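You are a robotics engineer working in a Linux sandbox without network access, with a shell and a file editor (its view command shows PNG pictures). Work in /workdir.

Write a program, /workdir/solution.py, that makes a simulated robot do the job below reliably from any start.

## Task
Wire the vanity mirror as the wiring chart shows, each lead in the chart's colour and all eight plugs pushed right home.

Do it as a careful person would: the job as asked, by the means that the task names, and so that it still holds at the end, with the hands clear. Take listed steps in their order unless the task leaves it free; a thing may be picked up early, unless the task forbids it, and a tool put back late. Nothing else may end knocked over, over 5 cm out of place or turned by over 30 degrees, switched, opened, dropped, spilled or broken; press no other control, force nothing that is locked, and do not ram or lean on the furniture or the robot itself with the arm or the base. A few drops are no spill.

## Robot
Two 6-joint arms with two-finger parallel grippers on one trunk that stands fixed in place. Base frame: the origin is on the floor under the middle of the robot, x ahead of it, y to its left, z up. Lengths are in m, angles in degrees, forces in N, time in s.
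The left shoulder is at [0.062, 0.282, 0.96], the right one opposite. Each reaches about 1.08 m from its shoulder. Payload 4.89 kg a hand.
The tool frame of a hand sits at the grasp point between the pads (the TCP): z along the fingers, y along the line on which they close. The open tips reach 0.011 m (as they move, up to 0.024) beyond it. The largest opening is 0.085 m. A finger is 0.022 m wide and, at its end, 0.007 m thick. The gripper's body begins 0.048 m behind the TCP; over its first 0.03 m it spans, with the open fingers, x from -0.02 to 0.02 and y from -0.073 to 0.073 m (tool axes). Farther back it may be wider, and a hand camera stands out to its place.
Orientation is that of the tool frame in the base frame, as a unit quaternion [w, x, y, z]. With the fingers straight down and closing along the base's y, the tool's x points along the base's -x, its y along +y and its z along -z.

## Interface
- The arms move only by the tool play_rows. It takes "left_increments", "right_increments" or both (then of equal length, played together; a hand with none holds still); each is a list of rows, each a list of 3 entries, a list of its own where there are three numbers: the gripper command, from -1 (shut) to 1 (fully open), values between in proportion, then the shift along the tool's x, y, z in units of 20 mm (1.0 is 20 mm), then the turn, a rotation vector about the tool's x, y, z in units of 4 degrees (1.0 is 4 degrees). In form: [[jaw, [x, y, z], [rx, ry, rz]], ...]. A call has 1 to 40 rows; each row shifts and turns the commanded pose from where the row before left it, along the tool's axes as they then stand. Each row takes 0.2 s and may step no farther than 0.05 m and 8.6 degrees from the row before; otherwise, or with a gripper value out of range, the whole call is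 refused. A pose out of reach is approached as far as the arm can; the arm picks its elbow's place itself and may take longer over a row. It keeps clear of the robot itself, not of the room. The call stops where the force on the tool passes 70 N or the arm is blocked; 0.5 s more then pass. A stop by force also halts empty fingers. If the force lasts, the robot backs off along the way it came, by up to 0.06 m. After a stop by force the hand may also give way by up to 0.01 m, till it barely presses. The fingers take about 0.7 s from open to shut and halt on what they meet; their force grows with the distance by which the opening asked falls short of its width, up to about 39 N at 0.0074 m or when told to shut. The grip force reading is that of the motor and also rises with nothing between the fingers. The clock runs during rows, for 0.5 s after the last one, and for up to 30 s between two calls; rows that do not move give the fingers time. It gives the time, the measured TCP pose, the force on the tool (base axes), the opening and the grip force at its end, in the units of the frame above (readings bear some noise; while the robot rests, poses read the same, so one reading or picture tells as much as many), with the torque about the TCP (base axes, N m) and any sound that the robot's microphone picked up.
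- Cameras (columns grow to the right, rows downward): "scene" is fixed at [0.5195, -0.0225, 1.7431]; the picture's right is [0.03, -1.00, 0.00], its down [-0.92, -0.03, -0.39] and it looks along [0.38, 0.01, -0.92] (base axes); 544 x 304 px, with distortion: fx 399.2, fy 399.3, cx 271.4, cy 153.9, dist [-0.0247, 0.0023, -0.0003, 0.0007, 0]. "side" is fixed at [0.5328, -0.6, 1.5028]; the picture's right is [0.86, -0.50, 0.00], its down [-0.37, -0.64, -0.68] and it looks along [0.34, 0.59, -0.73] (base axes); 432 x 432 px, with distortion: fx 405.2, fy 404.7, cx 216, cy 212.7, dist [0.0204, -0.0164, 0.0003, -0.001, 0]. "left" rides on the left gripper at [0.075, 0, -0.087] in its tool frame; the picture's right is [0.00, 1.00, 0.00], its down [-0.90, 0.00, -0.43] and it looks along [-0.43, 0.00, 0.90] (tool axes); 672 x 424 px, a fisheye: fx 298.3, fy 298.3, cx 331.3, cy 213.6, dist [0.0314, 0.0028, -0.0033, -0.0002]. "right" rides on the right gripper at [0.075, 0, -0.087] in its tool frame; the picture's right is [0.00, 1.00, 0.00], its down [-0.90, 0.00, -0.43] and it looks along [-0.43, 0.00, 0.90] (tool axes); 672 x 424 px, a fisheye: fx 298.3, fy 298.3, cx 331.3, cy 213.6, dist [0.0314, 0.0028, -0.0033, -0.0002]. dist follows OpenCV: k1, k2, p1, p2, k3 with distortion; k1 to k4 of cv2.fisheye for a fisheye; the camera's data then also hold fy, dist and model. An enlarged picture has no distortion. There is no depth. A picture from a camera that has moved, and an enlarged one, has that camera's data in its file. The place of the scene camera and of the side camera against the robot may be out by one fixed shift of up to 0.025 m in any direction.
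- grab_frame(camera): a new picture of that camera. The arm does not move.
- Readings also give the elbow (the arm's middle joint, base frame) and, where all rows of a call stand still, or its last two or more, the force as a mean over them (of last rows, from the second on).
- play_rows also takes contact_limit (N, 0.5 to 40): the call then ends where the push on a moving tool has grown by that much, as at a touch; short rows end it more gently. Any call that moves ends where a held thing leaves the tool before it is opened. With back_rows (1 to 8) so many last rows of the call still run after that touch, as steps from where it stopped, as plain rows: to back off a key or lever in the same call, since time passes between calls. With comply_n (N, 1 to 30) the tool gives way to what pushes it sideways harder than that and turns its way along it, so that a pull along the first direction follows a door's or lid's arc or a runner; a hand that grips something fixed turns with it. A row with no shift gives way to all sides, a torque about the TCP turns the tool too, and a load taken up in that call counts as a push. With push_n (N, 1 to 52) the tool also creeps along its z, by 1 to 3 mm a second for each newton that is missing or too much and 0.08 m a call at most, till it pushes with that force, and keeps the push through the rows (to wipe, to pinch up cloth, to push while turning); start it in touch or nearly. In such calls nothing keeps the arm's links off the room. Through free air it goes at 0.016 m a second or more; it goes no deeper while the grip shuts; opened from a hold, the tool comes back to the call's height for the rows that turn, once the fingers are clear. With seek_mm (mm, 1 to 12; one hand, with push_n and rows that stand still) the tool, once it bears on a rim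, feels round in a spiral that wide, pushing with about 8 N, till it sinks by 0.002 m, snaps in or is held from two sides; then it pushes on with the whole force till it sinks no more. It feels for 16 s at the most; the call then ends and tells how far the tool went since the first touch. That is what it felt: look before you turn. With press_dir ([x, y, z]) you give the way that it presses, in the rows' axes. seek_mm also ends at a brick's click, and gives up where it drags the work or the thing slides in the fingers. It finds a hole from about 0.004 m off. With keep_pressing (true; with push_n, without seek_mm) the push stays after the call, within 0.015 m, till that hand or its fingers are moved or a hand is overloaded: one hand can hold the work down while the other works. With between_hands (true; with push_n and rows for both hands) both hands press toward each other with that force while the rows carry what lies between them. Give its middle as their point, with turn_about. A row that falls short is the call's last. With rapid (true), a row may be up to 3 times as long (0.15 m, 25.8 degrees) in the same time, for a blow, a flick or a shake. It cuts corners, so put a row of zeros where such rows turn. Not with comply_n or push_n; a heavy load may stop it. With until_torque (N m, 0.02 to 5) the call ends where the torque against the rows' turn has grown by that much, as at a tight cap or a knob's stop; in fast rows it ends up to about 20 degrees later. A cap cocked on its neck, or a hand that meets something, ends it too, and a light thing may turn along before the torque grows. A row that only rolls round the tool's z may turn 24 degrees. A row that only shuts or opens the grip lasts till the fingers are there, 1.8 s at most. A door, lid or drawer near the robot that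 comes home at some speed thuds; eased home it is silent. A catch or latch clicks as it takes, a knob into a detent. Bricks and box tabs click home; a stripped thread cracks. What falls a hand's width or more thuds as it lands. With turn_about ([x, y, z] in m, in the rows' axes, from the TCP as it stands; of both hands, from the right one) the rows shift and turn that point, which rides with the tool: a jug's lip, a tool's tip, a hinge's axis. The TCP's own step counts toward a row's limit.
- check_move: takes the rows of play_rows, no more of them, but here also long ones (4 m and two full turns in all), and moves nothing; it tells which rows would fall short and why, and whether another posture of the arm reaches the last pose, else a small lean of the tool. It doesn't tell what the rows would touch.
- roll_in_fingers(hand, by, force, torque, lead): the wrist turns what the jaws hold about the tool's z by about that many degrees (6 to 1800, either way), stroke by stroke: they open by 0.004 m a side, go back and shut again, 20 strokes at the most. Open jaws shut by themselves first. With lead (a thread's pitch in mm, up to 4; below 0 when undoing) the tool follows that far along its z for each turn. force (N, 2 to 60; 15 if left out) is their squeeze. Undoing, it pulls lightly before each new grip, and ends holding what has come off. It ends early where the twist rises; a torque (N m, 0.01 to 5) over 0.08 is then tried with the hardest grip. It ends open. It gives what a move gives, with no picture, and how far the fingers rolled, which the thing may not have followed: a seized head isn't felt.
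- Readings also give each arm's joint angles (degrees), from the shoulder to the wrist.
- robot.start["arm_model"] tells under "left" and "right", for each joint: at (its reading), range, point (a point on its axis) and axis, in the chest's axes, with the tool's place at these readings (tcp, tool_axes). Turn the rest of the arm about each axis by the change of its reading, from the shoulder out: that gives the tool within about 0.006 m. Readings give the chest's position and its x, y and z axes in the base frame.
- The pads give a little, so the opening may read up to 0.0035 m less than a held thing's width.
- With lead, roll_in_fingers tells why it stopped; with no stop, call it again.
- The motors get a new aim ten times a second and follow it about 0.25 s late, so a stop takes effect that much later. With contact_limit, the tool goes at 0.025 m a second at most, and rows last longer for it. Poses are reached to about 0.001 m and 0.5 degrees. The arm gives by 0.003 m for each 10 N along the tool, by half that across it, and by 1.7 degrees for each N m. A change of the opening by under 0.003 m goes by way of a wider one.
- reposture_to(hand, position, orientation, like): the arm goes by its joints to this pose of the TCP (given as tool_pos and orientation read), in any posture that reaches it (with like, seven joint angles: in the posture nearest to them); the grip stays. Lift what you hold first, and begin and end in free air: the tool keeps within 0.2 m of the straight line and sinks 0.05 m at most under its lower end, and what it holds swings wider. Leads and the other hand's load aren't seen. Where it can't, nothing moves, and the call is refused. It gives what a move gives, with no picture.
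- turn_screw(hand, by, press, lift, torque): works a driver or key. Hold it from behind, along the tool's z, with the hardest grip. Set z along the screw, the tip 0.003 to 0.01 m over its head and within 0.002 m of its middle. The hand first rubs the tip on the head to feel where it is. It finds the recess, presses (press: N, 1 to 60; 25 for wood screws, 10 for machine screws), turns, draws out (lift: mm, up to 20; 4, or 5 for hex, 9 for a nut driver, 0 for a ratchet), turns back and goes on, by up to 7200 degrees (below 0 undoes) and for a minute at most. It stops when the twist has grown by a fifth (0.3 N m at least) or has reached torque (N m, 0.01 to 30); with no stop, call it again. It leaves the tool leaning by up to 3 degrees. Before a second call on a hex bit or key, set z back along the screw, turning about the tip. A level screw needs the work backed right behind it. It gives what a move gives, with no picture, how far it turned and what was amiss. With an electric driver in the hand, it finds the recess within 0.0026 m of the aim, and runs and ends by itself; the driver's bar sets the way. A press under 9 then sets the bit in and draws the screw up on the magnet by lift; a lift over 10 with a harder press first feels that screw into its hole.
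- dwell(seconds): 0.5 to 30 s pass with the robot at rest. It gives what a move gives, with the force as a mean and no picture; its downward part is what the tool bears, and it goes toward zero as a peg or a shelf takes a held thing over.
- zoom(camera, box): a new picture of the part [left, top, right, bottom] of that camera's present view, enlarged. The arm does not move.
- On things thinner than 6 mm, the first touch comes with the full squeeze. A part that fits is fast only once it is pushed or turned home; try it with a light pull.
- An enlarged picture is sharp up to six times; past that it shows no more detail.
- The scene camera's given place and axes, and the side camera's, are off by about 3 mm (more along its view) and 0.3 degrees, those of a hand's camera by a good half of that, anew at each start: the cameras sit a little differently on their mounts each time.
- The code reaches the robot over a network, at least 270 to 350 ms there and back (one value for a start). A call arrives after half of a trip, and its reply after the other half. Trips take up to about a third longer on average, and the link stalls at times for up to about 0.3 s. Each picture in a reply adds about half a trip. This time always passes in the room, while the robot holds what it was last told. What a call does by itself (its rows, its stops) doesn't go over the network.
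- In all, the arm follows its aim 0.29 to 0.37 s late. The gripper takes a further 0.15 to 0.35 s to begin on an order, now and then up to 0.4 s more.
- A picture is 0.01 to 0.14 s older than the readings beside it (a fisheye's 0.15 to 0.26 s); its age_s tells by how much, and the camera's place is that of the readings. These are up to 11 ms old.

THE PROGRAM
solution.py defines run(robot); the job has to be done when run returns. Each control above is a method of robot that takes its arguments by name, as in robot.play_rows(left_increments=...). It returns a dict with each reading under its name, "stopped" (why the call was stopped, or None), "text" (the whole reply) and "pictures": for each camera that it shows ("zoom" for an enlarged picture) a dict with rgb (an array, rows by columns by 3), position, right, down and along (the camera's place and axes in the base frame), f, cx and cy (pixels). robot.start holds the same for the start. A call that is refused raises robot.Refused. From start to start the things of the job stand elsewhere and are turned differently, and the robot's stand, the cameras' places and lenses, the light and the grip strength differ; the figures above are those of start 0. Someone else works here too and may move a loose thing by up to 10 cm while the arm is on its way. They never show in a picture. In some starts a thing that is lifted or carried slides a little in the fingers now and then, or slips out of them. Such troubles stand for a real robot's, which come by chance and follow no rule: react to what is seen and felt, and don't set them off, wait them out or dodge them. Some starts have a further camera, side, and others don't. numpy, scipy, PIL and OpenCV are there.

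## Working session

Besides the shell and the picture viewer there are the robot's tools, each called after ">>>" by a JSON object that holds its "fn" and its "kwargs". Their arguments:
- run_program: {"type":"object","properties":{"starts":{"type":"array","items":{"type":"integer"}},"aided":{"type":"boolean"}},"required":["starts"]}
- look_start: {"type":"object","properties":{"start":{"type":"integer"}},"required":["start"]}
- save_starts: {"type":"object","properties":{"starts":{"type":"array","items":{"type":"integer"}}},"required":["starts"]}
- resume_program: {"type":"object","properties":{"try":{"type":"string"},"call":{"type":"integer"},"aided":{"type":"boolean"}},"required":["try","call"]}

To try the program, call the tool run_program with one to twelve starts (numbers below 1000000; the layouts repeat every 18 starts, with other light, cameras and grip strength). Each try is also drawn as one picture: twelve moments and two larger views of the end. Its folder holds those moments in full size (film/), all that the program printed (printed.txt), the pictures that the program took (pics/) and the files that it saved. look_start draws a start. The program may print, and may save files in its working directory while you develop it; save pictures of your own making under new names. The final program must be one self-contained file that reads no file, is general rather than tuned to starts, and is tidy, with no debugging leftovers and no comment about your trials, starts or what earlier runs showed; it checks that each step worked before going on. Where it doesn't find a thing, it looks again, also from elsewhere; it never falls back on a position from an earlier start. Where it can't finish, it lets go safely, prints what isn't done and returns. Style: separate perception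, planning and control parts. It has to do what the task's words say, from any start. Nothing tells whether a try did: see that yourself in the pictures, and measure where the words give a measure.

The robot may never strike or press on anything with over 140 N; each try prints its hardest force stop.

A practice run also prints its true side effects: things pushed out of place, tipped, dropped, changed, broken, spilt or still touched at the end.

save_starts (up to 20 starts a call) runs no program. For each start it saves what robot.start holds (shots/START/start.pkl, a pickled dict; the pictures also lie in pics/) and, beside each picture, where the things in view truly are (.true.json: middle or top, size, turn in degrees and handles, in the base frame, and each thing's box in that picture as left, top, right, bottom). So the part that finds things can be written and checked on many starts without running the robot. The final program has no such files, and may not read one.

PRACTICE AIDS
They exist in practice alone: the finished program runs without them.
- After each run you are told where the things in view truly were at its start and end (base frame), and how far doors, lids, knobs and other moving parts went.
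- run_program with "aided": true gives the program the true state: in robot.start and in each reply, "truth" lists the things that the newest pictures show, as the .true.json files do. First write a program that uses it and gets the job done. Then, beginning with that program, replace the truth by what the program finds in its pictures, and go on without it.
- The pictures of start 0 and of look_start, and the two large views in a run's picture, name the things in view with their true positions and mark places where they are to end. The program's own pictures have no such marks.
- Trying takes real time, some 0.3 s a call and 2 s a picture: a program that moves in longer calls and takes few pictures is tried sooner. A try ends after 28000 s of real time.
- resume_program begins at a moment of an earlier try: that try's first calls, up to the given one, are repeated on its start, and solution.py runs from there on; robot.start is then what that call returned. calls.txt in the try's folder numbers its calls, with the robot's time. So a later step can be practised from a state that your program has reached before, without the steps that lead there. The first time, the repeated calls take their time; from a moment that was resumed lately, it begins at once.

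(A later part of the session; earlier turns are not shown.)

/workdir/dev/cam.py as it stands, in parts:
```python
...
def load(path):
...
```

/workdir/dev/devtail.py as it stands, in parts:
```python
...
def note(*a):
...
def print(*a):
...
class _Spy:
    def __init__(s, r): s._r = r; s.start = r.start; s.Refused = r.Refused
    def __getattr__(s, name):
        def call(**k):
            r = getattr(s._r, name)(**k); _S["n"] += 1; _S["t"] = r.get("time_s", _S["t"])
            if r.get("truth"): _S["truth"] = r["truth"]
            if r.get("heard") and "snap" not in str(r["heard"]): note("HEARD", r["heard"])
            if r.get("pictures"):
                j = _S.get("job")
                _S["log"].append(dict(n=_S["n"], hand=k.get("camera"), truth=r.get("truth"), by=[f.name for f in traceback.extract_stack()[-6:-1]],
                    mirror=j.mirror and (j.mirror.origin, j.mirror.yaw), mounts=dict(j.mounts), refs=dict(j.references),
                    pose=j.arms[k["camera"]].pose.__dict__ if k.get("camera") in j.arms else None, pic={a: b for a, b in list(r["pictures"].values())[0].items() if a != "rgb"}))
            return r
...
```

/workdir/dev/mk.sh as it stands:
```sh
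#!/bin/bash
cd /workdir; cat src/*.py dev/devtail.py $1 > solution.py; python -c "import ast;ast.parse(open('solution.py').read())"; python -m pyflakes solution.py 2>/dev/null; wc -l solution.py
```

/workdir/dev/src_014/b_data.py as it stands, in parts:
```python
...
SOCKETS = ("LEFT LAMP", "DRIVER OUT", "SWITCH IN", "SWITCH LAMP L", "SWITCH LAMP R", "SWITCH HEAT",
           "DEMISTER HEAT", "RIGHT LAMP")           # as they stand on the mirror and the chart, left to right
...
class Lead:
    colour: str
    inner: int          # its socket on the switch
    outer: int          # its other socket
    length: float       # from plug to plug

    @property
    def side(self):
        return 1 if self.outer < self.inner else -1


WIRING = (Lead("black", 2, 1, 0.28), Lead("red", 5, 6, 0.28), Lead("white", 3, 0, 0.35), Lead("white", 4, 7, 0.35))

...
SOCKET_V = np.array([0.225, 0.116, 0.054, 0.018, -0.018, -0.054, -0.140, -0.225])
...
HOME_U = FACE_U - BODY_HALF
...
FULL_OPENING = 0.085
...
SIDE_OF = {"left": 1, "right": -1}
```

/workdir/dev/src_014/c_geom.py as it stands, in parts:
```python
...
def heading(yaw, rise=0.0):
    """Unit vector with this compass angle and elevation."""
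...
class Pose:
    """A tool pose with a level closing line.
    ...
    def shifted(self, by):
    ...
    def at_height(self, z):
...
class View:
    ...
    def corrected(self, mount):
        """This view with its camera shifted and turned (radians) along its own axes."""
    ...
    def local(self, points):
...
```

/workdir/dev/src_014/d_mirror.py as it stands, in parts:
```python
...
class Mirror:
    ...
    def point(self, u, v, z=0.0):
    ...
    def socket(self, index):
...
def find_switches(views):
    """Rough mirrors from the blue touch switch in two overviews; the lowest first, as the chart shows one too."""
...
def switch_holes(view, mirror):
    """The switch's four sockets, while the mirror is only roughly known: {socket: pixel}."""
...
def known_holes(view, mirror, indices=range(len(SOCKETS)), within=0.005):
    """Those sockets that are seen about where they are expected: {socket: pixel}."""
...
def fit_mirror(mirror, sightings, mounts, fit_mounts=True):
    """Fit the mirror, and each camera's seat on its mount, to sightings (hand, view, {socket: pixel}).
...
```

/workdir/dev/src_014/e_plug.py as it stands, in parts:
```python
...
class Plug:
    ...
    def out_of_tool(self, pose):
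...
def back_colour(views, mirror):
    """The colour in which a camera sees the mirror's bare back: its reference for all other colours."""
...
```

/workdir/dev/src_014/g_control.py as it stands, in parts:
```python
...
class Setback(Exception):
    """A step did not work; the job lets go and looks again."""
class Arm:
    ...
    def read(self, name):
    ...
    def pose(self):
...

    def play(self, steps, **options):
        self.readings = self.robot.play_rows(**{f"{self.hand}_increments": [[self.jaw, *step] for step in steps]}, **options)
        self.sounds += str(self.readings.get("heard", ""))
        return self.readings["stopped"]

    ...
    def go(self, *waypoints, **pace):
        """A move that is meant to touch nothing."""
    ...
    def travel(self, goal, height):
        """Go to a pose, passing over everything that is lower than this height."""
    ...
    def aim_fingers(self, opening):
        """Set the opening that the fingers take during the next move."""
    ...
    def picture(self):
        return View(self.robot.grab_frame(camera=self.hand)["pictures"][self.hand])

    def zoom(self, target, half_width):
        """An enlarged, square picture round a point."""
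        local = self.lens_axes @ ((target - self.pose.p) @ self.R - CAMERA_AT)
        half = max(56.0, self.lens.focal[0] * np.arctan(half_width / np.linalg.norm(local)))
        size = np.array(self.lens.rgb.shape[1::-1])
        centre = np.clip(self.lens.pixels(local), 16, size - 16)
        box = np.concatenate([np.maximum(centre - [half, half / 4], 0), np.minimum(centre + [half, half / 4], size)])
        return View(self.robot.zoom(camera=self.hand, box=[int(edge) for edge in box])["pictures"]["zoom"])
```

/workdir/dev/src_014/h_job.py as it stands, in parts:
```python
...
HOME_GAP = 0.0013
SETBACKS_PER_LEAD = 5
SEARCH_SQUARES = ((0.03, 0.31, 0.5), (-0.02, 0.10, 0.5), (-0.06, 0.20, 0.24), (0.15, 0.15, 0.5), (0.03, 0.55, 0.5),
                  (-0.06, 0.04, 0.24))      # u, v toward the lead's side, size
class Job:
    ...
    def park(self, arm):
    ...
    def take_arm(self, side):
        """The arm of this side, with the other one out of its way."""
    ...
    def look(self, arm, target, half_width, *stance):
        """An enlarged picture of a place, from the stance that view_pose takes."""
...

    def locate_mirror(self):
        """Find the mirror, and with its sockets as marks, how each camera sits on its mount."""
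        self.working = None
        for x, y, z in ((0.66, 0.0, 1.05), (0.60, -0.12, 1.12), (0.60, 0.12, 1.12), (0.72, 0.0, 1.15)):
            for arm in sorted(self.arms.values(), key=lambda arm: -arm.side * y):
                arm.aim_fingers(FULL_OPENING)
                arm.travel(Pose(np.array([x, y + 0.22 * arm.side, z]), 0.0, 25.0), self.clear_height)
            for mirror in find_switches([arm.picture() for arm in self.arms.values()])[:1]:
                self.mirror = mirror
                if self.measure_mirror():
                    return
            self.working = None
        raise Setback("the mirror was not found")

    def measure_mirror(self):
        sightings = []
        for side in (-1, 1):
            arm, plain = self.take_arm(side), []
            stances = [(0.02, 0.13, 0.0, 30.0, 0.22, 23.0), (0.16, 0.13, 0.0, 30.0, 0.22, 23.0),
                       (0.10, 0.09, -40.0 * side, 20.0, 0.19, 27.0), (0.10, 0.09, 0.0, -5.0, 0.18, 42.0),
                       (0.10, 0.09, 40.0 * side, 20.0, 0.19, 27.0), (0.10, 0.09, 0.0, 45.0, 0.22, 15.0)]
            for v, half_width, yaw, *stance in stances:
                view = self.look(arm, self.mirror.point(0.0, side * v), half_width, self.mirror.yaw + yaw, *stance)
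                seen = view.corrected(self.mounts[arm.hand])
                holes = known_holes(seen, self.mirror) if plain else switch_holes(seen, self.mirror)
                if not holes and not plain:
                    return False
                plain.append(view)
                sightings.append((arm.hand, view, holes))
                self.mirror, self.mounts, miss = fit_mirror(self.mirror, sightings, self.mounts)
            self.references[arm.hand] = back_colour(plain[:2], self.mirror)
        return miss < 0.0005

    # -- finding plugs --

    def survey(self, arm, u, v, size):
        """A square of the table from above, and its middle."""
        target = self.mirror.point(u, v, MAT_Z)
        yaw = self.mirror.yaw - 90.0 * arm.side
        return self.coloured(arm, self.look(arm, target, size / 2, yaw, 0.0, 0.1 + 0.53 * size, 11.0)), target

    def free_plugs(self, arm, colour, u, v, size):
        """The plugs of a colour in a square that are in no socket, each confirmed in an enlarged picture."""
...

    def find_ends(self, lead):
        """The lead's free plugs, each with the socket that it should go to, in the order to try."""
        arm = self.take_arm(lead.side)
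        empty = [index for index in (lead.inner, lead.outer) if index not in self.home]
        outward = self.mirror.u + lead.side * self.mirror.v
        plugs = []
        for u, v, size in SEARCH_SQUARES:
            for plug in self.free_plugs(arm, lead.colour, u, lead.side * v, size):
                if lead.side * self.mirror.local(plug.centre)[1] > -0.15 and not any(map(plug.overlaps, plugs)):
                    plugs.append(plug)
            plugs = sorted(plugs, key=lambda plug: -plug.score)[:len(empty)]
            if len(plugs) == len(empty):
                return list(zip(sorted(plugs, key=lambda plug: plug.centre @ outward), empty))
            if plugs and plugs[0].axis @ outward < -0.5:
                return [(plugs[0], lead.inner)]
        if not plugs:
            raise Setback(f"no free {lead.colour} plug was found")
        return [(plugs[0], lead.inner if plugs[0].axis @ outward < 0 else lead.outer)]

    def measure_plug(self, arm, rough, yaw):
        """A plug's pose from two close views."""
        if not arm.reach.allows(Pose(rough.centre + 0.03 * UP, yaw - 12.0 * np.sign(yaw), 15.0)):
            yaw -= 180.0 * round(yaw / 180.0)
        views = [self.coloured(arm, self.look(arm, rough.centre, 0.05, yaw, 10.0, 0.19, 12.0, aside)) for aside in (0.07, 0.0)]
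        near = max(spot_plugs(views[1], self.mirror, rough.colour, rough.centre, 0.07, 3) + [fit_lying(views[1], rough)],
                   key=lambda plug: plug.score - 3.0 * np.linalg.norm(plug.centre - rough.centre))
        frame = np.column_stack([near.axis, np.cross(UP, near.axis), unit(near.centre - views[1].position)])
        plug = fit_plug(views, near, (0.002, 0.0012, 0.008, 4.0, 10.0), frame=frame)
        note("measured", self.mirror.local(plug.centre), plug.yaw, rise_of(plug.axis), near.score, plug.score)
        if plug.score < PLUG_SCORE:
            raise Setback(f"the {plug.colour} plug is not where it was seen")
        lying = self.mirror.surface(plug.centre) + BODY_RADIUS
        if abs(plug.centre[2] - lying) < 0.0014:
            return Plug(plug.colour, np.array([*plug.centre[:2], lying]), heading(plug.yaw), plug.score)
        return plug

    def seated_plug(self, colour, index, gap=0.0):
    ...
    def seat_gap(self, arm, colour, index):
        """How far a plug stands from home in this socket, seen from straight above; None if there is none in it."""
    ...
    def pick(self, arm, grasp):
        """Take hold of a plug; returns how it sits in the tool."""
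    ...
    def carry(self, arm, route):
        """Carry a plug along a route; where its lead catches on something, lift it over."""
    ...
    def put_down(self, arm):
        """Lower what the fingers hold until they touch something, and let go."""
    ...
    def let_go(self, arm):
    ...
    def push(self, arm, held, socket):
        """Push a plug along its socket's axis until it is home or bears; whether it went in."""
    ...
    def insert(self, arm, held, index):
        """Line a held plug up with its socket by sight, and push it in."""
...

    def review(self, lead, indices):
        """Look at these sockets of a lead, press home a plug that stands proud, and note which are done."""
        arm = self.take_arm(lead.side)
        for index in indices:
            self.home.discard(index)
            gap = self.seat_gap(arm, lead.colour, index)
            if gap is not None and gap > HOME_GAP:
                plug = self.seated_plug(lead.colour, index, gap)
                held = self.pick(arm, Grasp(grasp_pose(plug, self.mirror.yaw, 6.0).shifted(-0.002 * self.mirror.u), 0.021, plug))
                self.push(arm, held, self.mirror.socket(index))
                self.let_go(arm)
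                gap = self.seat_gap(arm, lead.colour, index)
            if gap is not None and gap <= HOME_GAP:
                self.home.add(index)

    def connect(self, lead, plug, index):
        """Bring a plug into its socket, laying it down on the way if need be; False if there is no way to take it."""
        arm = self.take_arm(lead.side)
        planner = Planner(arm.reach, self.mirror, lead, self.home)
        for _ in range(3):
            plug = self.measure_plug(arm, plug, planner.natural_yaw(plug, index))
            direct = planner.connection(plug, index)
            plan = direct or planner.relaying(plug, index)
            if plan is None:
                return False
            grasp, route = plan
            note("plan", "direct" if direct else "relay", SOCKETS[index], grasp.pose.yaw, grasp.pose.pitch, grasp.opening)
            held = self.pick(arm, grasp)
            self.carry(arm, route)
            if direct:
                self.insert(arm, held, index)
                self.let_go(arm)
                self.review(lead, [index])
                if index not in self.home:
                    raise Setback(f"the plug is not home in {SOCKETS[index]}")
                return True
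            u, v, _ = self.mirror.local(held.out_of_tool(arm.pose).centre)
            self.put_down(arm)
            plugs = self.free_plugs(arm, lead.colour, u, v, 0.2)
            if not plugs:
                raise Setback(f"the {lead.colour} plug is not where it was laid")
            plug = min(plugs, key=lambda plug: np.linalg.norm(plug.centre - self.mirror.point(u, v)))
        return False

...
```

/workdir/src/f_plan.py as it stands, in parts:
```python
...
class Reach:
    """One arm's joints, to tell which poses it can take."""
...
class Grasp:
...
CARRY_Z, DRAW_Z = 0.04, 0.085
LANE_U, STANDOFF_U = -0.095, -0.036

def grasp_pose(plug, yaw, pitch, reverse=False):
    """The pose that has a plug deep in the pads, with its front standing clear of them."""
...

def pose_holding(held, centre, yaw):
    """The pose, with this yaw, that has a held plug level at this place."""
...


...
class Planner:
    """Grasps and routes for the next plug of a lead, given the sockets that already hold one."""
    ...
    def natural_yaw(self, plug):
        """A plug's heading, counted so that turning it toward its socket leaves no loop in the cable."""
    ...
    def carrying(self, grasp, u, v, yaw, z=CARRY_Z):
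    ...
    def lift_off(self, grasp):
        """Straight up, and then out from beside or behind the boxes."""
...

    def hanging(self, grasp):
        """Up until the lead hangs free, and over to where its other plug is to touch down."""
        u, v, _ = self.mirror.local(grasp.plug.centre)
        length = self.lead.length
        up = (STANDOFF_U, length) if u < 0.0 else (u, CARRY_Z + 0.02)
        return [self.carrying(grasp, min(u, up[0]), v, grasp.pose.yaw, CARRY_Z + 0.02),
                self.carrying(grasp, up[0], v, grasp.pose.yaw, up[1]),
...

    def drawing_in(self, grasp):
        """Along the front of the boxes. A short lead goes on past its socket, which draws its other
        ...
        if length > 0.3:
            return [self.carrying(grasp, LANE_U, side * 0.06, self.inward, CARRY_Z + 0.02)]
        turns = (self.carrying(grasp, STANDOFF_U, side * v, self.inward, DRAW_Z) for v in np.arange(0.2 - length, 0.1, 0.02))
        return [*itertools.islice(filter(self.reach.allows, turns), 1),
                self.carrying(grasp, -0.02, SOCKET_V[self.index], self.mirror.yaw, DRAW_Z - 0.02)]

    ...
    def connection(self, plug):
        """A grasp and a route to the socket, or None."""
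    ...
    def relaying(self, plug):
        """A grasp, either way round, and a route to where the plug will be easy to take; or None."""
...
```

```bash
cd /workdir && python - <<'E'
p='src/f_plan.py'; s=open(p).read()
a=s.index('    def hanging('); b=s.index('    def drawing_in(')
s=s[:a]+'''    def hanging(self, grasp):
        """Up until the lead hangs free, over the place where its other plug is to touch down."""
        side, length = self.lead.side, self.lead.length
        return [self.lift_off(grasp)[0], self.carrying(grasp, STANDOFF_U, side * (length - 0.05), self.inward, length + 0.02)]

'''+s[b:]
s=s.replace('''def pose_holding(''','''def seated_grasp(plug):
    """A grasp on a plug that stands in a socket."""
    return Grasp(grasp_pose(plug, plug.yaw, 6.0).shifted(-0.002 * plug.axis), 0.021, plug)


def pose_holding(''')
open(p,'w').write(s)

p='src/b_data.py'; s=open(p).read()
s=s.replace('''    @property
    def side(self):''','''    @property
    def sockets(self):
        return self.inner, self.outer

    @property
    def side(self):''')
open(p,'w').write(s)

p='src/g_control.py'; s=open(p).read()
s=s.replace('''    def play(self, steps, **options):
        self.readings = self.robot.play_rows(**{f"{self.hand}_increments": [[self.jaw, *step] for step in steps]}, **options)
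''','''    def call(self, control, **arguments):
        try:
            return getattr(self.robot, control)(**arguments)
        except self.robot.Refused as refusal:
            raise Setback(f"{control} was refused: {refusal}") from refusal

    def play(self, steps, **options):
        rows = [[self.jaw, *step] for step in steps]
        self.readings = self.call("play_rows", **{f"{self.hand}_increments": rows}, **options)
''')
s=s.replace('self.robot.grab_frame(camera=self.hand)','self.call("grab_frame", camera=self.hand)')
s=s.replace('self.robot.zoom(camera=self.hand, box','self.call("zoom", camera=self.hand, box')
open(p,'w').write(s)

p='src/h_job.py'; s=open(p).read()
a=s.index('    def locate_mirror('); b=s.index('    # -- finding plugs --')
s=s[:a]+'''    def locate_mirror(self):
        """Find the mirror, and with its empty sockets as marks, how each camera sits on its mount."""
        for x, y, z in ((0.66, 0.0, 1.05), (0.60, -0.12, 1.12), (0.60, 0.12, 1.12), (0.72, 0.0, 1.15)):
            if self.working:
                self.park(self.working)
                self.working = None
            for arm in sorted(self.arms.values(), key=lambda arm: -arm.side * y):
                arm.aim_fingers(FULL_OPENING)
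                arm.travel(Pose(np.array([x, y + 0.22 * arm.side, z]), 0.0, 25.0), self.clear_height)
            for rough in find_switches([arm.picture() for arm in self.arms.values()])[:1]:
                self.mirror = self.mirror or rough
                if self.measure_mirror(rough):
                    return
        raise Setback("the mirror was not found")

    def measure_mirror(self, mirror):
        """Refine a rough mirror with both cameras, and adopt it if the sockets that they see agree."""
        sightings, mounts, references = [], self.mounts, {}
        empty = [index for index in range(len(SOCKETS)) if index not in self.home]
        for side in (-1, 1):
            arm, views = self.take_arm(side), []
            for v, half_width, yaw, *stance in SOCKET_STANCES:
                view = self.look(arm, mirror.point(0.0, side * v), half_width, mirror.yaw + side * yaw, *stance)
                seen = view.corrected(mounts[arm.hand])
                if views:
                    holes = known_holes(seen, mirror, empty, 0.005 if sightings else 0.012)
                else:
                    holes = switch_holes(seen, mirror) or known_holes(seen, mirror, empty, 0.012)
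                views.append(view)
                if holes:
                    sightings.append((arm.hand, view, holes))
                    mirror, mounts, miss = fit_mirror(mirror, sightings, mounts)
            references[arm.hand] = back_colour(views[:2], mirror)
        if sum(len(holes) for _, _, holes in sightings) < 3 * max(len(empty), 1) or miss > 0.0005:
            return False
        self.mirror, self.mounts, self.references = mirror, mounts, references
        return True

    def shows_empty(self, arm, index):
        """Whether this socket is seen empty and where it is expected."""
        view = self.look(arm, self.mirror.socket(index), 0.04, self.mirror.yaw, 30.0, 0.22, 23.0)
        return bool(known_holes(view.corrected(self.mounts[arm.hand]), self.mirror, [index], 0.002))

'''+s[b:]
s=s.replace('''SEARCH_SQUARES =''','''SOCKET_STANCES = ((0.02, 0.13, 0.0, 30.0, 0.22, 23.0), (0.16, 0.13, 0.0, 30.0, 0.22, 23.0),
                  (0.10, 0.09, -40.0, 20.0, 0.19, 27.0), (0.10, 0.09, 0.0, -5.0, 0.18, 42.0),
                  (0.10, 0.09, 40.0, 20.0, 0.19, 27.0), (0.10, 0.09, 0.0, 45.0, 0.22, 15.0))    # v, half width, stance
SEARCH_SQUARES =''')
a=s.index('    def find_ends('); b=s.index('    def measure_plug(')
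s=s[:a]+'''    def find_ends(self, arm, lead, count):
        """Up to so many free plugs of a lead, the one nearer to the mirror's front and middle first."""
        outward = self.mirror.u + lead.side * self.mirror.v
        plugs = []
        for u, v, size in SEARCH_SQUARES:
            for plug in self.free_plugs(arm, lead.colour, u, lead.side * v, size):
                if lead.side * self.mirror.local(plug.centre)[1] > -0.15 and not any(map(plug.overlaps, plugs)):
                    plugs.append(plug)
            plugs = sorted(plugs, key=lambda plug: -plug.score)[:count]
            if len(plugs) == count or any(plug.axis @ outward < -0.5 for plug in plugs):
                break
        return sorted(plugs, key=lambda plug: plug.centre @ outward)

'''+s[b:]
a=s.index('    def review(')
s=s[:a]+'''    def review(self, lead, indices):
        """Look at these sockets of a lead, press home a plug that stands proud, and note which are done."""
        arm = self.take_arm(lead.side)
        for index in indices:
            self.home.discard(index)
            gap = self.seat_gap(arm, lead.colour, index)
            if gap is not None and gap > HOME_GAP:
                held = self.pick(arm, seated_grasp(self.seated_plug(lead.colour, index, gap)))
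                self.push(arm, held, self.mirror.socket(index))
                self.let_go(arm)
                gap = self.seat_gap(arm, lead.colour, index)
            if gap is not None and gap <= HOME_GAP:
                self.home.add(index)

    def take_stock(self, lead):
        """See what a lead's sockets hold; if one shows neither a plug nor its hole, find the mirror anew."""
        self.review(lead, lead.sockets)
        if not all(index in self.home or self.shows_empty(self.working, index) for index in lead.sockets):
            self.locate_mirror()
            self.review(lead, lead.sockets)

    # -- wiring --

    def plug_in(self, arm, planner, held, route):
        self.carry(arm, route)
        self.insert(arm, held, planner.index)
        self.let_go(arm)
        self.review(planner.lead, [planner.index])
        if planner.index not in self.home:
            raise Setback(f"the plug is not home in {SOCKETS[planner.index]}")

    def connect(self, arm, lead, plug):
        """Bring a plug into the lead's next socket, laying it down on the way if need be.

        Returns False if there is no way to take it.
        """
        planner = Planner(arm.reach, self.mirror, lead, self.home)
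        for _ in range(3):
            plug = self.measure_plug(arm, plug, planner.natural_yaw(plug))
            direct = planner.connection(plug)
            plan = direct or planner.relaying(plug)
            if plan is None:
                return False
            grasp, route = plan
            note("plan", "direct" if direct else "relay", SOCKETS[planner.index], grasp.pose.yaw, grasp.pose.pitch, grasp.opening)
            held = self.pick(arm, grasp)
            if direct:
                self.plug_in(arm, planner, held, route)
                return True
            self.carry(arm, route)
            u, v, _ = self.mirror.local(held.out_of_tool(arm.pose).centre)
            self.put_down(arm)
            plugs = self.free_plugs(arm, lead.colour, u, v, 0.2)
            if not plugs:
                raise Setback(f"the {lead.colour} plug is not where it was laid")
            plug = min(plugs, key=lambda plug: np.linalg.norm(plug.centre - self.mirror.point(u, v)))
        return False

    def lay_anew(self, arm, lead):
        """Fetch a plug that is lost or cannot be taken: unplug the lead's other end, lift the lead and lay it in again."""
        index, = self.home.intersection(lead.sockets)
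        planner = Planner(arm.reach, self.mirror, lead, self.home - {index})
        drawn_out = seated_grasp(self.seated_plug(lead.colour, index, HOME_U - STANDOFF_U))
        route = planner.route(drawn_out)
        if route is None:
            raise Setback(f"the {lead.colour} lead cannot be lifted")
        note("lay anew", SOCKETS[index])
        grasp = seated_grasp(self.seated_plug(lead.colour, index))
        arm.travel(grasp.pose.at_height(self.clear_height), self.clear_height)
        held = self.pick(arm, grasp)
        self.home.discard(index)
        arm.go(drawn_out.pose, step=0.002)
        self.plug_in(arm, planner, held, route)

    def advance(self, lead, setbacks):
        """Put in one more plug of a lead. After repeated setbacks it goes about it the other way."""
        arm = self.take_arm(lead.side)
        empty = [index for index in lead.sockets if index not in self.home]
        other_way = setbacks % 3 == 2
        ends = [] if other_way and len(empty) == 1 else self.find_ends(arm, lead, len(empty))
        if not any(self.connect(arm, lead, plug) for plug in (ends[::-1] if other_way else ends)):
            if len(empty) == 2:
                raise Setback(f"no {lead.colour} plug can be found and taken")
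            self.lay_anew(arm, lead)

    def wire_lead(self, lead):
        setbacks, in_a_row = 0, 0
        for _ in range(STEPS_PER_LEAD):
            try:
                if in_a_row:
                    self.take_stock(lead)
                if self.home.issuperset(lead.sockets):
                    return
                self.advance(lead, in_a_row)
                in_a_row = 0
            except Setback as setback:
                print(f"{SOCKETS[lead.inner]} to {SOCKETS[lead.outer]}: {setback}")
                in_a_row += 1
                self.put_down(self.take_arm(lead.side))

    def wire(self):
        self.locate_mirror()
        for _ in range(2):
            for lead in WIRING:
                self.wire_lead(lead)
            for lead in sorted(WIRING, key=lambda lead: lead.side):
                self.review(lead, lead.sockets)
            if len(self.home) == len(SOCKETS):
                break
        self.survey(self.working, -0.02, 0.03, 0.6)

    def withdraw(self):
        """Let go of anything that is held, and take the hands clear."""
        for arm in sorted(self.arms.values(), key=lambda arm: arm is not self.working):
            try:
                self.put_down(arm)
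                self.park(arm)
            except Setback as setback:
                print(f"While withdrawing: {setback}")


def run(robot):
    job = Job(robot)
    try:
        job.wire()
    except Setback as setback:
        print(f"Giving up: {setback}")
    job.withdraw()
    missing = [name for index, name in enumerate(SOCKETS) if index not in job.home]
    print("Not plugged in: " + ", ".join(missing) if missing else "All eight plugs are home.")
'''
s=s.replace("SETBACKS_PER_LEAD = 5","STEPS_PER_LEAD = 9").replace("setbacks, in_a_row = 0, 0","in_a_row = 0")
open(p,'w').write(s)
E
sed -i 's/planner.connection(plug, index)/planner.connection(plug)/' dev/t4.py; cat dev/t4.py; bash dev/mk.sh
```

```text
from lib import *
s=pickle.load(open('../shots/1/start.pkl','rb')); m=Mirror(np.array([0.762,-0.029,0.7745]),0.0); R=Reach(s,'left')
for c,yaw,home,i in (((-0.1,0.34,-0.0253),180,set(),2),((-0.1,0.34,-0.0253),150,set(),2),((-0.1,0.19,-0.0114),80,{2},1),((-0.05,0.19,-0.0114),-80,set(),2)):
    p=Plug('black',m.point(*c),heading(yaw)); t=time.time(); P=Planner(R,m,WIRING[0],home)
    for f in (P.connection(p,i),P.relaying(p,i)):
        print(f and (f[0].opening,[(m.local(f[0].held().out_of_tool(r).centre),r.yaw,round(r.pitch,1)) for r in f[1]]))
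1361 solution.py
```

```bash
cd /workdir && python - <<'E'
p='src/h_job.py'; s=open(p).read()
s=s.replace('''        grasp = seated_grasp(self.seated_plug(lead.colour, index))
        arm.travel(grasp.pose.at_height(self.clear_height), self.clear_height)
        held = self.pick(arm, grasp)
''','''        held = self.pick(arm, seated_grasp(self.seated_plug(lead.colour, index)))
''')
open(p,'w').write(s)
p='dev/devtail.py'; s=open(p).read()
s=s.replace('''s.start = r.start; s.Refused = r.Refused''','''s.start = dict(r.start); s.Refused = r.Refused; s._resume()
    def _resume(s):
        if s.start.get("time_s", 0) > 0:
            note("RESUME", list(s.start), list(s.start.get("pictures", {})))
            s.start["pictures"] = {h: s.grab_frame(camera=h)["pictures"][h] for h in SIDE_OF}''')
s=s.replace('mirror=j.mirror and (j.mirror.origin, j.mirror.yaw), mounts=dict(j.mounts), refs=dict(j.references),','mirror=j and j.mirror and (j.mirror.origin, j.mirror.yaw), mounts=j and dict(j.mounts), refs=dict(j.references) if j else {},')
s=s.replace('if k.get("camera") in j.arms else None','if j and k.get("camera") in j.arms else None')
open(p,'w').write(s)
E
cat > dev/t4.py <<'E'
from lib import *
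for st,o in ((1,(0.762,-0.029)),(10,(0.748,-0.176)),(2,(0.748,0.041)),(4,(0.85,-0.023))):
  s=pickle.load(open(f'../shots/{st}/start.pkl','rb')); m=Mirror(np.array([*o,0.7745]),0.0)
  for lead in WIRING:
    R=Reach(s,'left' if lead.side>0 else 'right'); P=Planner(R,m,lead,set()); out=[]
    for i in lead.sockets:
        g=seated_grasp(Plug('x',m.socket(i)+STANDOFF_U*m.u,m.u)); r=P.route(g); out.append(r and len(r))
    far=Plug('x',m.point(lead.length-0.08,0.35*lead.side,-0.0253),heading(0)); f=P.connection(far); out.append(f and (len(f[1]),f[0].pose.pitch))
    near=Plug('x',m.point(-0.08,0.19*lead.side,-0.0114),heading(-120*lead.side)); f=P.connection(near); out.append(f and [(np.round(m.local(f[0].held().out_of_tool(r).centre),2).tolist(),round(r.yaw)) for r in f[1]][2:])
    print(st,lead.colour,lead.side,out)
E
cd dev && python t4.py; cd .. && bash dev/mk.sh
```

```text
1 black 1 [5, 5, (5, 6.0), [([-0.04, -0.08, 0.08], -90), ([-0.02, 0.05, 0.06], 0), ([-0.04, 0.05, 0.04], 0)]]
1 red -1 [5, 5, (5, 6.0), [([-0.04, 0.08, 0.08], 90), ([-0.02, -0.05, 0.06], 0), ([-0.04, -0.05, 0.04], 0)]]
1 white 1 [4, 4, (4, 15.0), [([-0.09, 0.06, 0.06], -90), ([-0.04, 0.02, 0.04], 0)]]
1 white -1 [4, 4, (4, 15.0), [([-0.09, -0.06, 0.06], 90), ([-0.04, -0.02, 0.04], 0)]]
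10 black 1 [5, 5, (5, 6.0), [([-0.04, -0.06, 0.08], -90), ([-0.02, 0.05, 0.06], 0), ([-0.04, 0.05, 0.04], 0)]]
10 red -1 [5, 5, (5, 6.0), [([-0.04, 0.08, 0.08], 90), ([-0.02, -0.05, 0.06], 0), ([-0.04, -0.05, 0.04], 0)]]
10 white 1 [4, 4, (4, 25.0), [([-0.09, 0.06, 0.06], -90), ([-0.04, 0.02, 0.04], 0)]]
10 white -1 [4, 4, (4, 15.0), [([-0.09, -0.06, 0.06], 90), ([-0.04, -0.02, 0.04], 0)]]
2 black 1 [5, 5, (5, 6.0), [([-0.04, -0.08, 0.08], -90), ([-0.02, 0.05, 0.06], 0), ([-0.04, 0.05, 0.04], 0)]]
2 red -1 [5, 5, (5, 6.0), [([-0.04, 0.08, 0.08], 90), ([-0.02, -0.05, 0.06], 0), ([-0.04, -0.05, 0.04], 0)]]
2 white 1 [4, 4, (4, 15.0), [([-0.09, 0.06, 0.06], -90), ([-0.04, 0.02, 0.04], 0)]]
2 white -1 [4, 4, (4, 15.0), [([-0.09, -0.06, 0.06], 90), ([-0.04, -0.02, 0.04], 0)]]
4 black 1 [5, 5, (5, 25.0), [([-0.04, -0.08, 0.08], -90), ([-0.02, 0.05, 0.06], 0), ([-0.04, 0.05, 0.04], 0)]]
4 red -1 [5, 5, (5, 25.0), [([-0.04, 0.08, 0.08], 90), ([-0.02, -0.05, 0.06], 0), ([-0.04, -0.05, 0.04], 0)]]
4 white 1 [4, 4, None, [([-0.09, 0.06, 0.06], -90), ([-0.04, 0.02, 0.04], 0)]]
4 white -1 [4, 4, None, [([-0.09, -0.06, 0.06], 90), ([-0.04, -0.02, 0.04], 0)]]
1363 solution.py
```

>>> {"fn": "resume_program", "kwargs": {"try": "014_start2", "call": 160, "aided": true}}

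```text
start 2: the program ran to its end; ended at 1279 s after 348 calls; force stops 0; side effects: none; picture: runs/015_start2/film.png
truly, at the start (base frame, m): black lead middle [0.828, 0.396, 0.746]; black plug middle [0.688, 0.398, 0.749], turned -91.0 degrees; black plug middle [0.969, 0.394, 0.749], turned -91.0 degrees; white lead middle [0.815, 0.358, 0.746]; white plug middle [0.639, 0.355, 0.749], turned -89.0 degrees; white plug middle [0.991, 0.362, 0.749], turned -89.0 degrees; red lead middle [0.806, -0.33, 0.746]; red plug middle [0.666, -0.319, 0.749], turned -95.0 degrees; red plug middle [0.946, -0.341, 0.749], turned -95.0 degrees; white lead middle [0.815, -0.285, 0.746]; white plug middle [0.64, -0.271, 0.749], turned -94.0 degrees; white plug middle [0.99, -0.298, 0.749], turned -94.0 degrees; vanity mirror back middle [0.803, 0.041, 0.77], turned -90.0 degrees
truly, at the end (base frame, m): black lead middle [0.673, 0.118, 0.773]; black plug middle [0.736, 0.095, 0.774], turned 90.0 degrees; black plug middle [0.736, 0.158, 0.774], turned 88.0 degrees; white lead middle [0.662, 0.178, 0.773]; white plug middle [0.736, 0.06, 0.774], turned 90.0 degrees; white plug middle [0.737, 0.267, 0.774], turned -90.0 degrees; red lead middle [0.66, -0.044, 0.765]; red plug middle [0.735, -0.012, 0.774], turned 89.0 degrees; red plug middle [0.735, -0.098, 0.774], turned -90.0 degrees; white lead middle [0.654, -0.077, 0.767]; white plug middle [0.735, 0.024, 0.775], turned 90.0 degrees; white plug middle [0.734, -0.183, 0.774], turned -90.0 degrees
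All eight plugs are home.
```

```bash
cd /workdir && cat runs/015_start2/notes.txt | cut -c1-140 | head -50; cd dev; python v.py 400 4 015_start2:survey
```

```text
[0 t0] RESUME ['stopped', 'text', 'time_s', 'left_tool_pos', 'left_orientation', 'left_force', 'left_ft_torque', 'left_opening', 'left_grasp
[35 t455] spot black [-79.7, 73.8, -11.4] 48.8345 0.6967 0.6395
[38 t465] spot black [-79.0, 74.6, -11.4] 47.1356 0.7209 0.6647
[39 t465] spot black [-18.2, -27.9, -11.4] 30.1261 0.6878 0.6405
[40 t465] spot black [18.3, 83.6, 28.5] 179.3248 0.5374 0.1164
[44 t483] measured [-18.3, -28.0, -10.8] 30.5601 -0.0142 0.7013 0.6651
[44 t483] plan direct SWITCH IN 18.5601 6.0 0.0258
[54 t505] picked 0.0118 -0.0001 39.1
[64 t558] in hand [-0.5, -0.7, -0.5] 0.7318 False
[64 t558] socket [-0.0, -0.0, -0.2]
[69 t571] pushed 15.0 0.0 snap 0.0118
[73 t577] seat SWITCH IN 0.0002 -0.0 0.6562
[76 t582] spot black [-28.3, 170.2, -11.4] 68.409 0.661 0.6434
[80 t598] measured [-27.8, 170.3, -10.4] 68.3989 -0.9926 0.6815 0.6438
[80 t598] plan direct DRIVER OUT 68.3989 15.0 0.017
[91 t622] picked 0.0121 -0.0001 38.3
[99 t640] in hand [0.6, -0.7, 0.8] 0.554 False
[99 t640] socket [0.0, 0.1, 0.2]
[101 t648] pushed 15.0 0.0004 snap 0.0121
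[105 t654] seat DRIVER OUT 0.0005 0.0007 0.7288
[109 t663] spot red [-79.9, -265.9, -25.3] -46.7593 0.7573 0.8558
[110 t663] spot red [-20.5, -138.0, -11.4] -19.8158 0.6867 0.7844
[114 t679] measured [-19.3, -138.7, -11.7] -18.6977 -3.5842 0.8397 0.837
[114 t679] plan direct SWITCH HEAT -18.6977 6.0 0.021
[122 t697] picked 0.0119 -0.0002 38.8
[132 t747] in hand [1.4, -0.3, 1.5] 0.8124 False
[132 t747] socket [-0.0, -0.1, -0.2]
[134 t755] pushed 15.0 -0.0005 snap 0.0119
[138 t762] seat SWITCH HEAT 0.0003 0.0003 0.899
[141 t767] spot red [-19.7, -201.8, -11.4] -28.504 0.6938 0.7666
[145 t780] measured [-18.3, -202.4, -11.4] -26.9934 -3.0344 0.8309 0.8376
[145 t780] plan direct DEMISTER HEAT -18.9934 6.0 0.0242
[155 t803] picked 0.0117 -0.0005 38.8
[163 t820] in hand [-0.8, 0.2, -0.8] 0.8361 False
[163 t820] socket [0.0, 0.1, 0.0]
[168 t833] pushed 15.0 -0.0007 snap 0.0117
[172 t839] seat DEMISTER HEAT 0.0 0.0001 0.8969
[176 t849] spot white [242.4, 321.6, -25.3] 0.8667 0.7412 0.7822
[177 t849] spot white [-110.1, 313.0, -25.3] -178.7252 0.7375 0.7904
[178 t849] spot white [20.7, 237.5, 28.5] -164.4214 0.4532 0.4071
[182 t865] measured [-110.2, 312.7, -24.5] -178.1292 4.6191 0.7302 0.747
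[182 t865] plan relay SWITCH LAMP L 1.8708 6.0 0.021
[190 t884] picked 0.0118 0.0003 38.9
[199 t912] spot white [-98.6, 199.1, -11.4] -117.5212 0.6336 0.6516
[203 t921] measured [-98.3, 199.0, -11.1] -116.8469 -2.0557 0.6673 0.6672
[203 t921] plan direct SWITCH LAMP L -116.8469 6.0 0.021
[212 t941] picked 0.012 0.0003 39.0
[221 t967] in hand [0.1, -0.9, 0.1] 0.8194 False
[221 t967] socket [-0.0, -0.2, 0.1]
[223 t975] pushed 15.0 0.0002 snap 0.012Traceback (most recent call last):
  File "/workdir/dev/v.py", line 5, in <module>
    run,ns=a.split(':'); log=runlog(run)
                             ~~~~~~^^^^^
  File "/workdir/dev/lib.py", line 12, in runlog
    assert len(fs)==len(log),(len(fs),len(log))
           ^^^^^^^^^^^^^^^^^
AssertionError: (86, 85)
```

View /workdir/dev/m0.png

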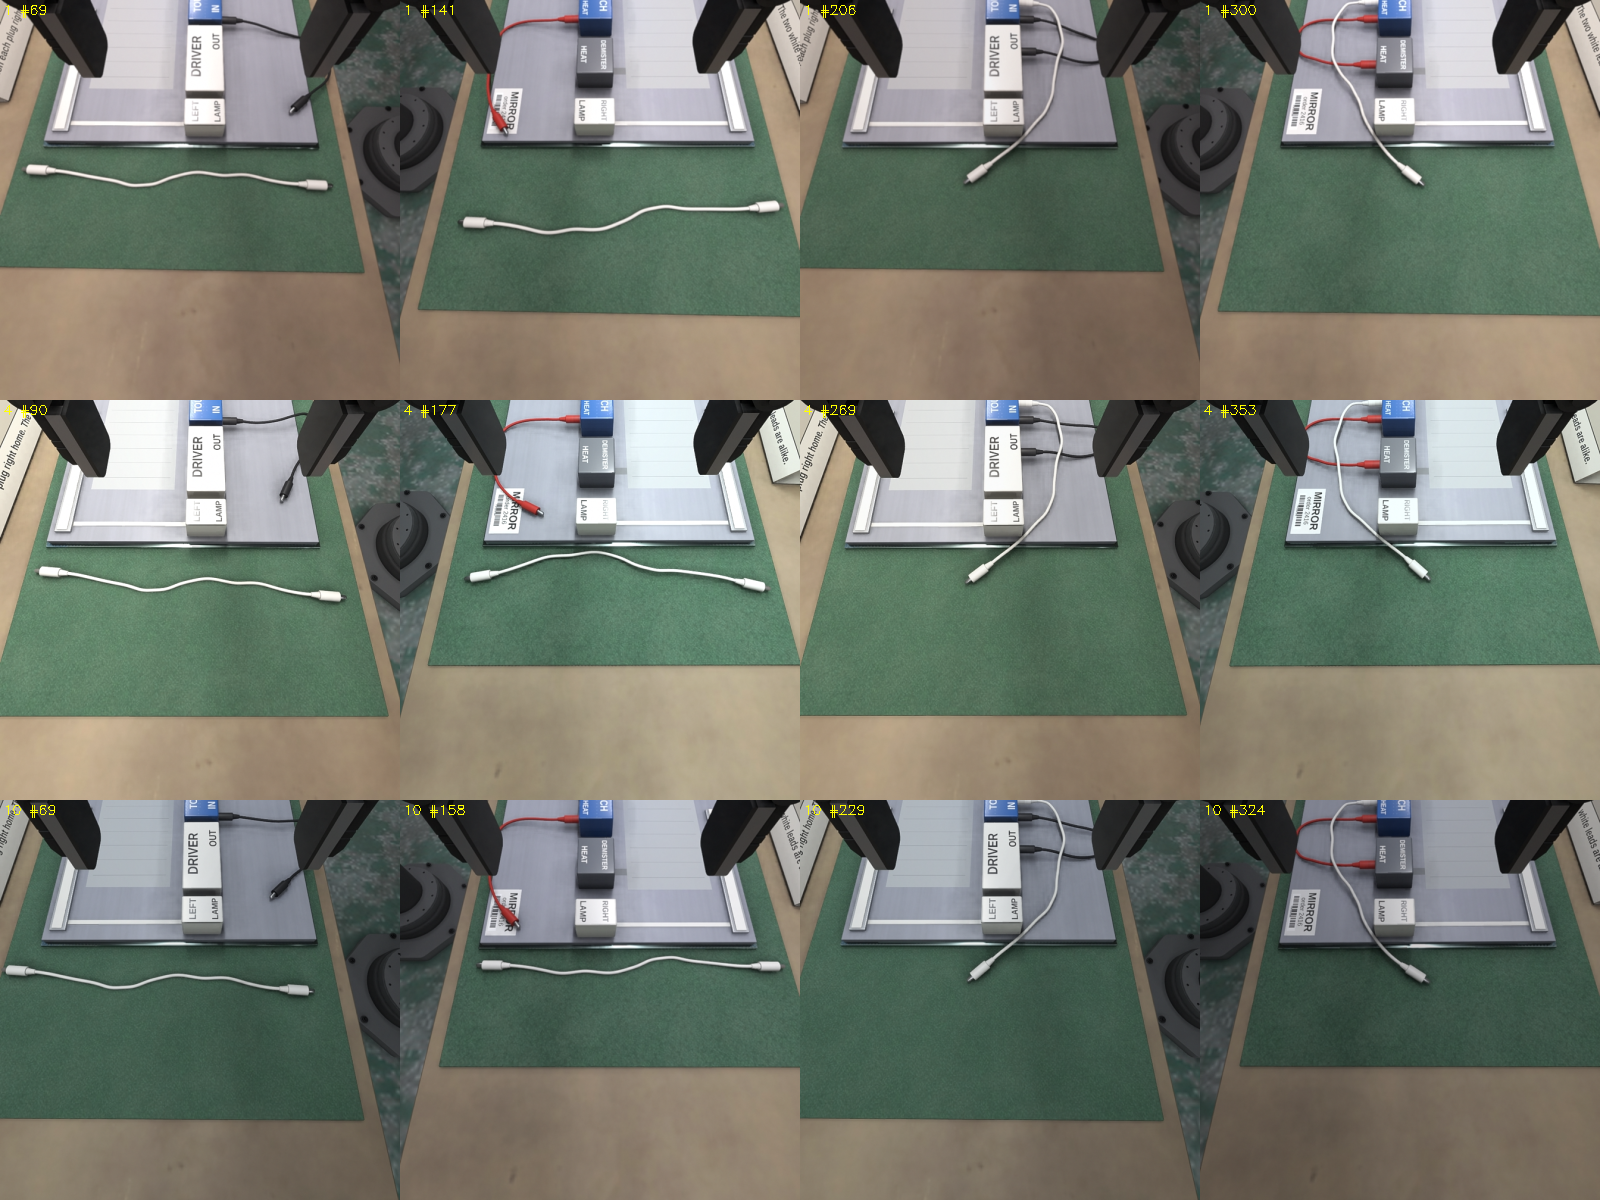

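```bash
cd /workdir/dev && sed -i 's/    assert len(fs)==len(log),(len(fs),len(log))/    fs=fs[len(fs)-len(log):]/' lib.py && python v.py 330 4 015_start2:34,37,75,108,140,175,-1 && grep -c . ../runs/015_start2/calls.txt
```

```text
508
```

View /workdir/dev/m0.png

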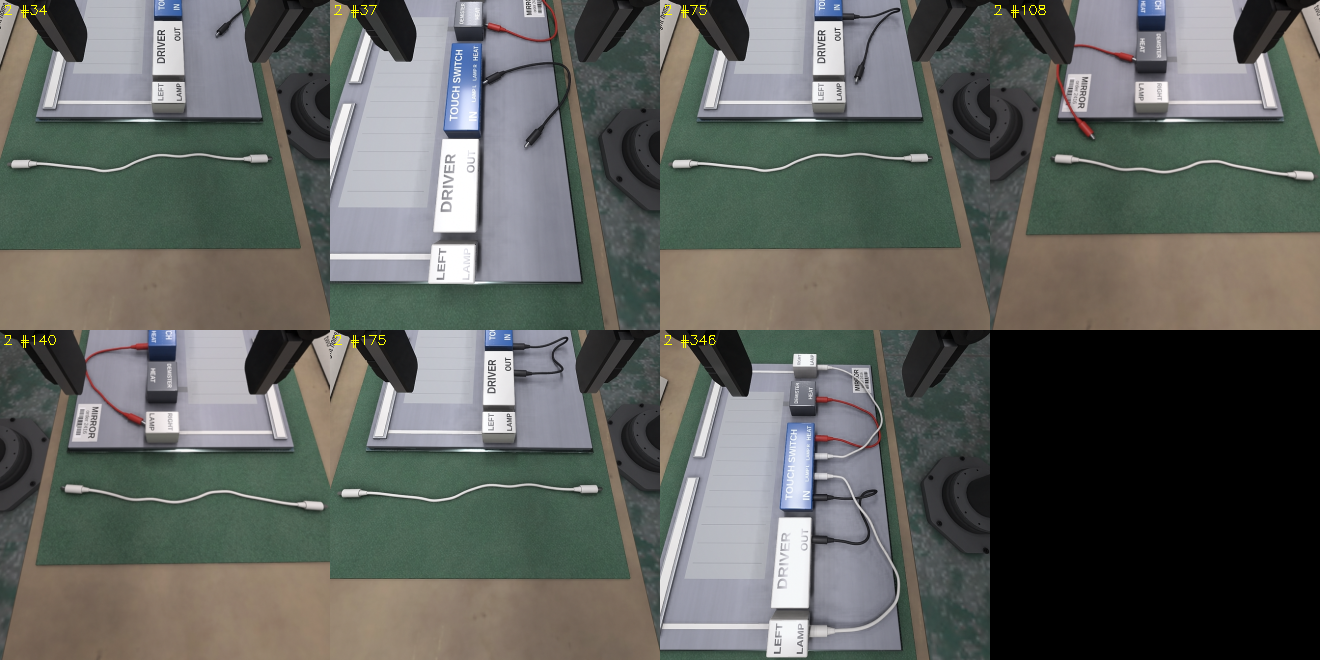

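```bash
cd /workdir && python - <<'E'
p='src/f_plan.py'; s=open(p).read()
s=s.replace('LANE_U, STANDOFF_U = -0.095, -0.036','LANE_U, DRAW_U, STANDOFF_U = -0.095, -0.05, -0.036')
s=s.replace('self.carrying(grasp, STANDOFF_U, side * (length - 0.05), self.inward, length + 0.02)','self.carrying(grasp, DRAW_U - 0.015, side * (length - 0.05), self.inward, length + 0.02)')
s=s.replace('self.carrying(grasp, STANDOFF_U, side * v, self.inward, DRAW_Z)','self.carrying(grasp, DRAW_U, side * v, self.inward, DRAW_Z)')
s=s.replace('self.carrying(grasp, -0.02, SOCKET_V[self.index], self.mirror.yaw, DRAW_Z - 0.02)','self.carrying(grasp, STANDOFF_U, SOCKET_V[self.index], self.mirror.yaw, DRAW_Z - 0.02)')
open(p,'w').write(s)
E
bash dev/mk.sh
```

```text
1363 solution.py
```

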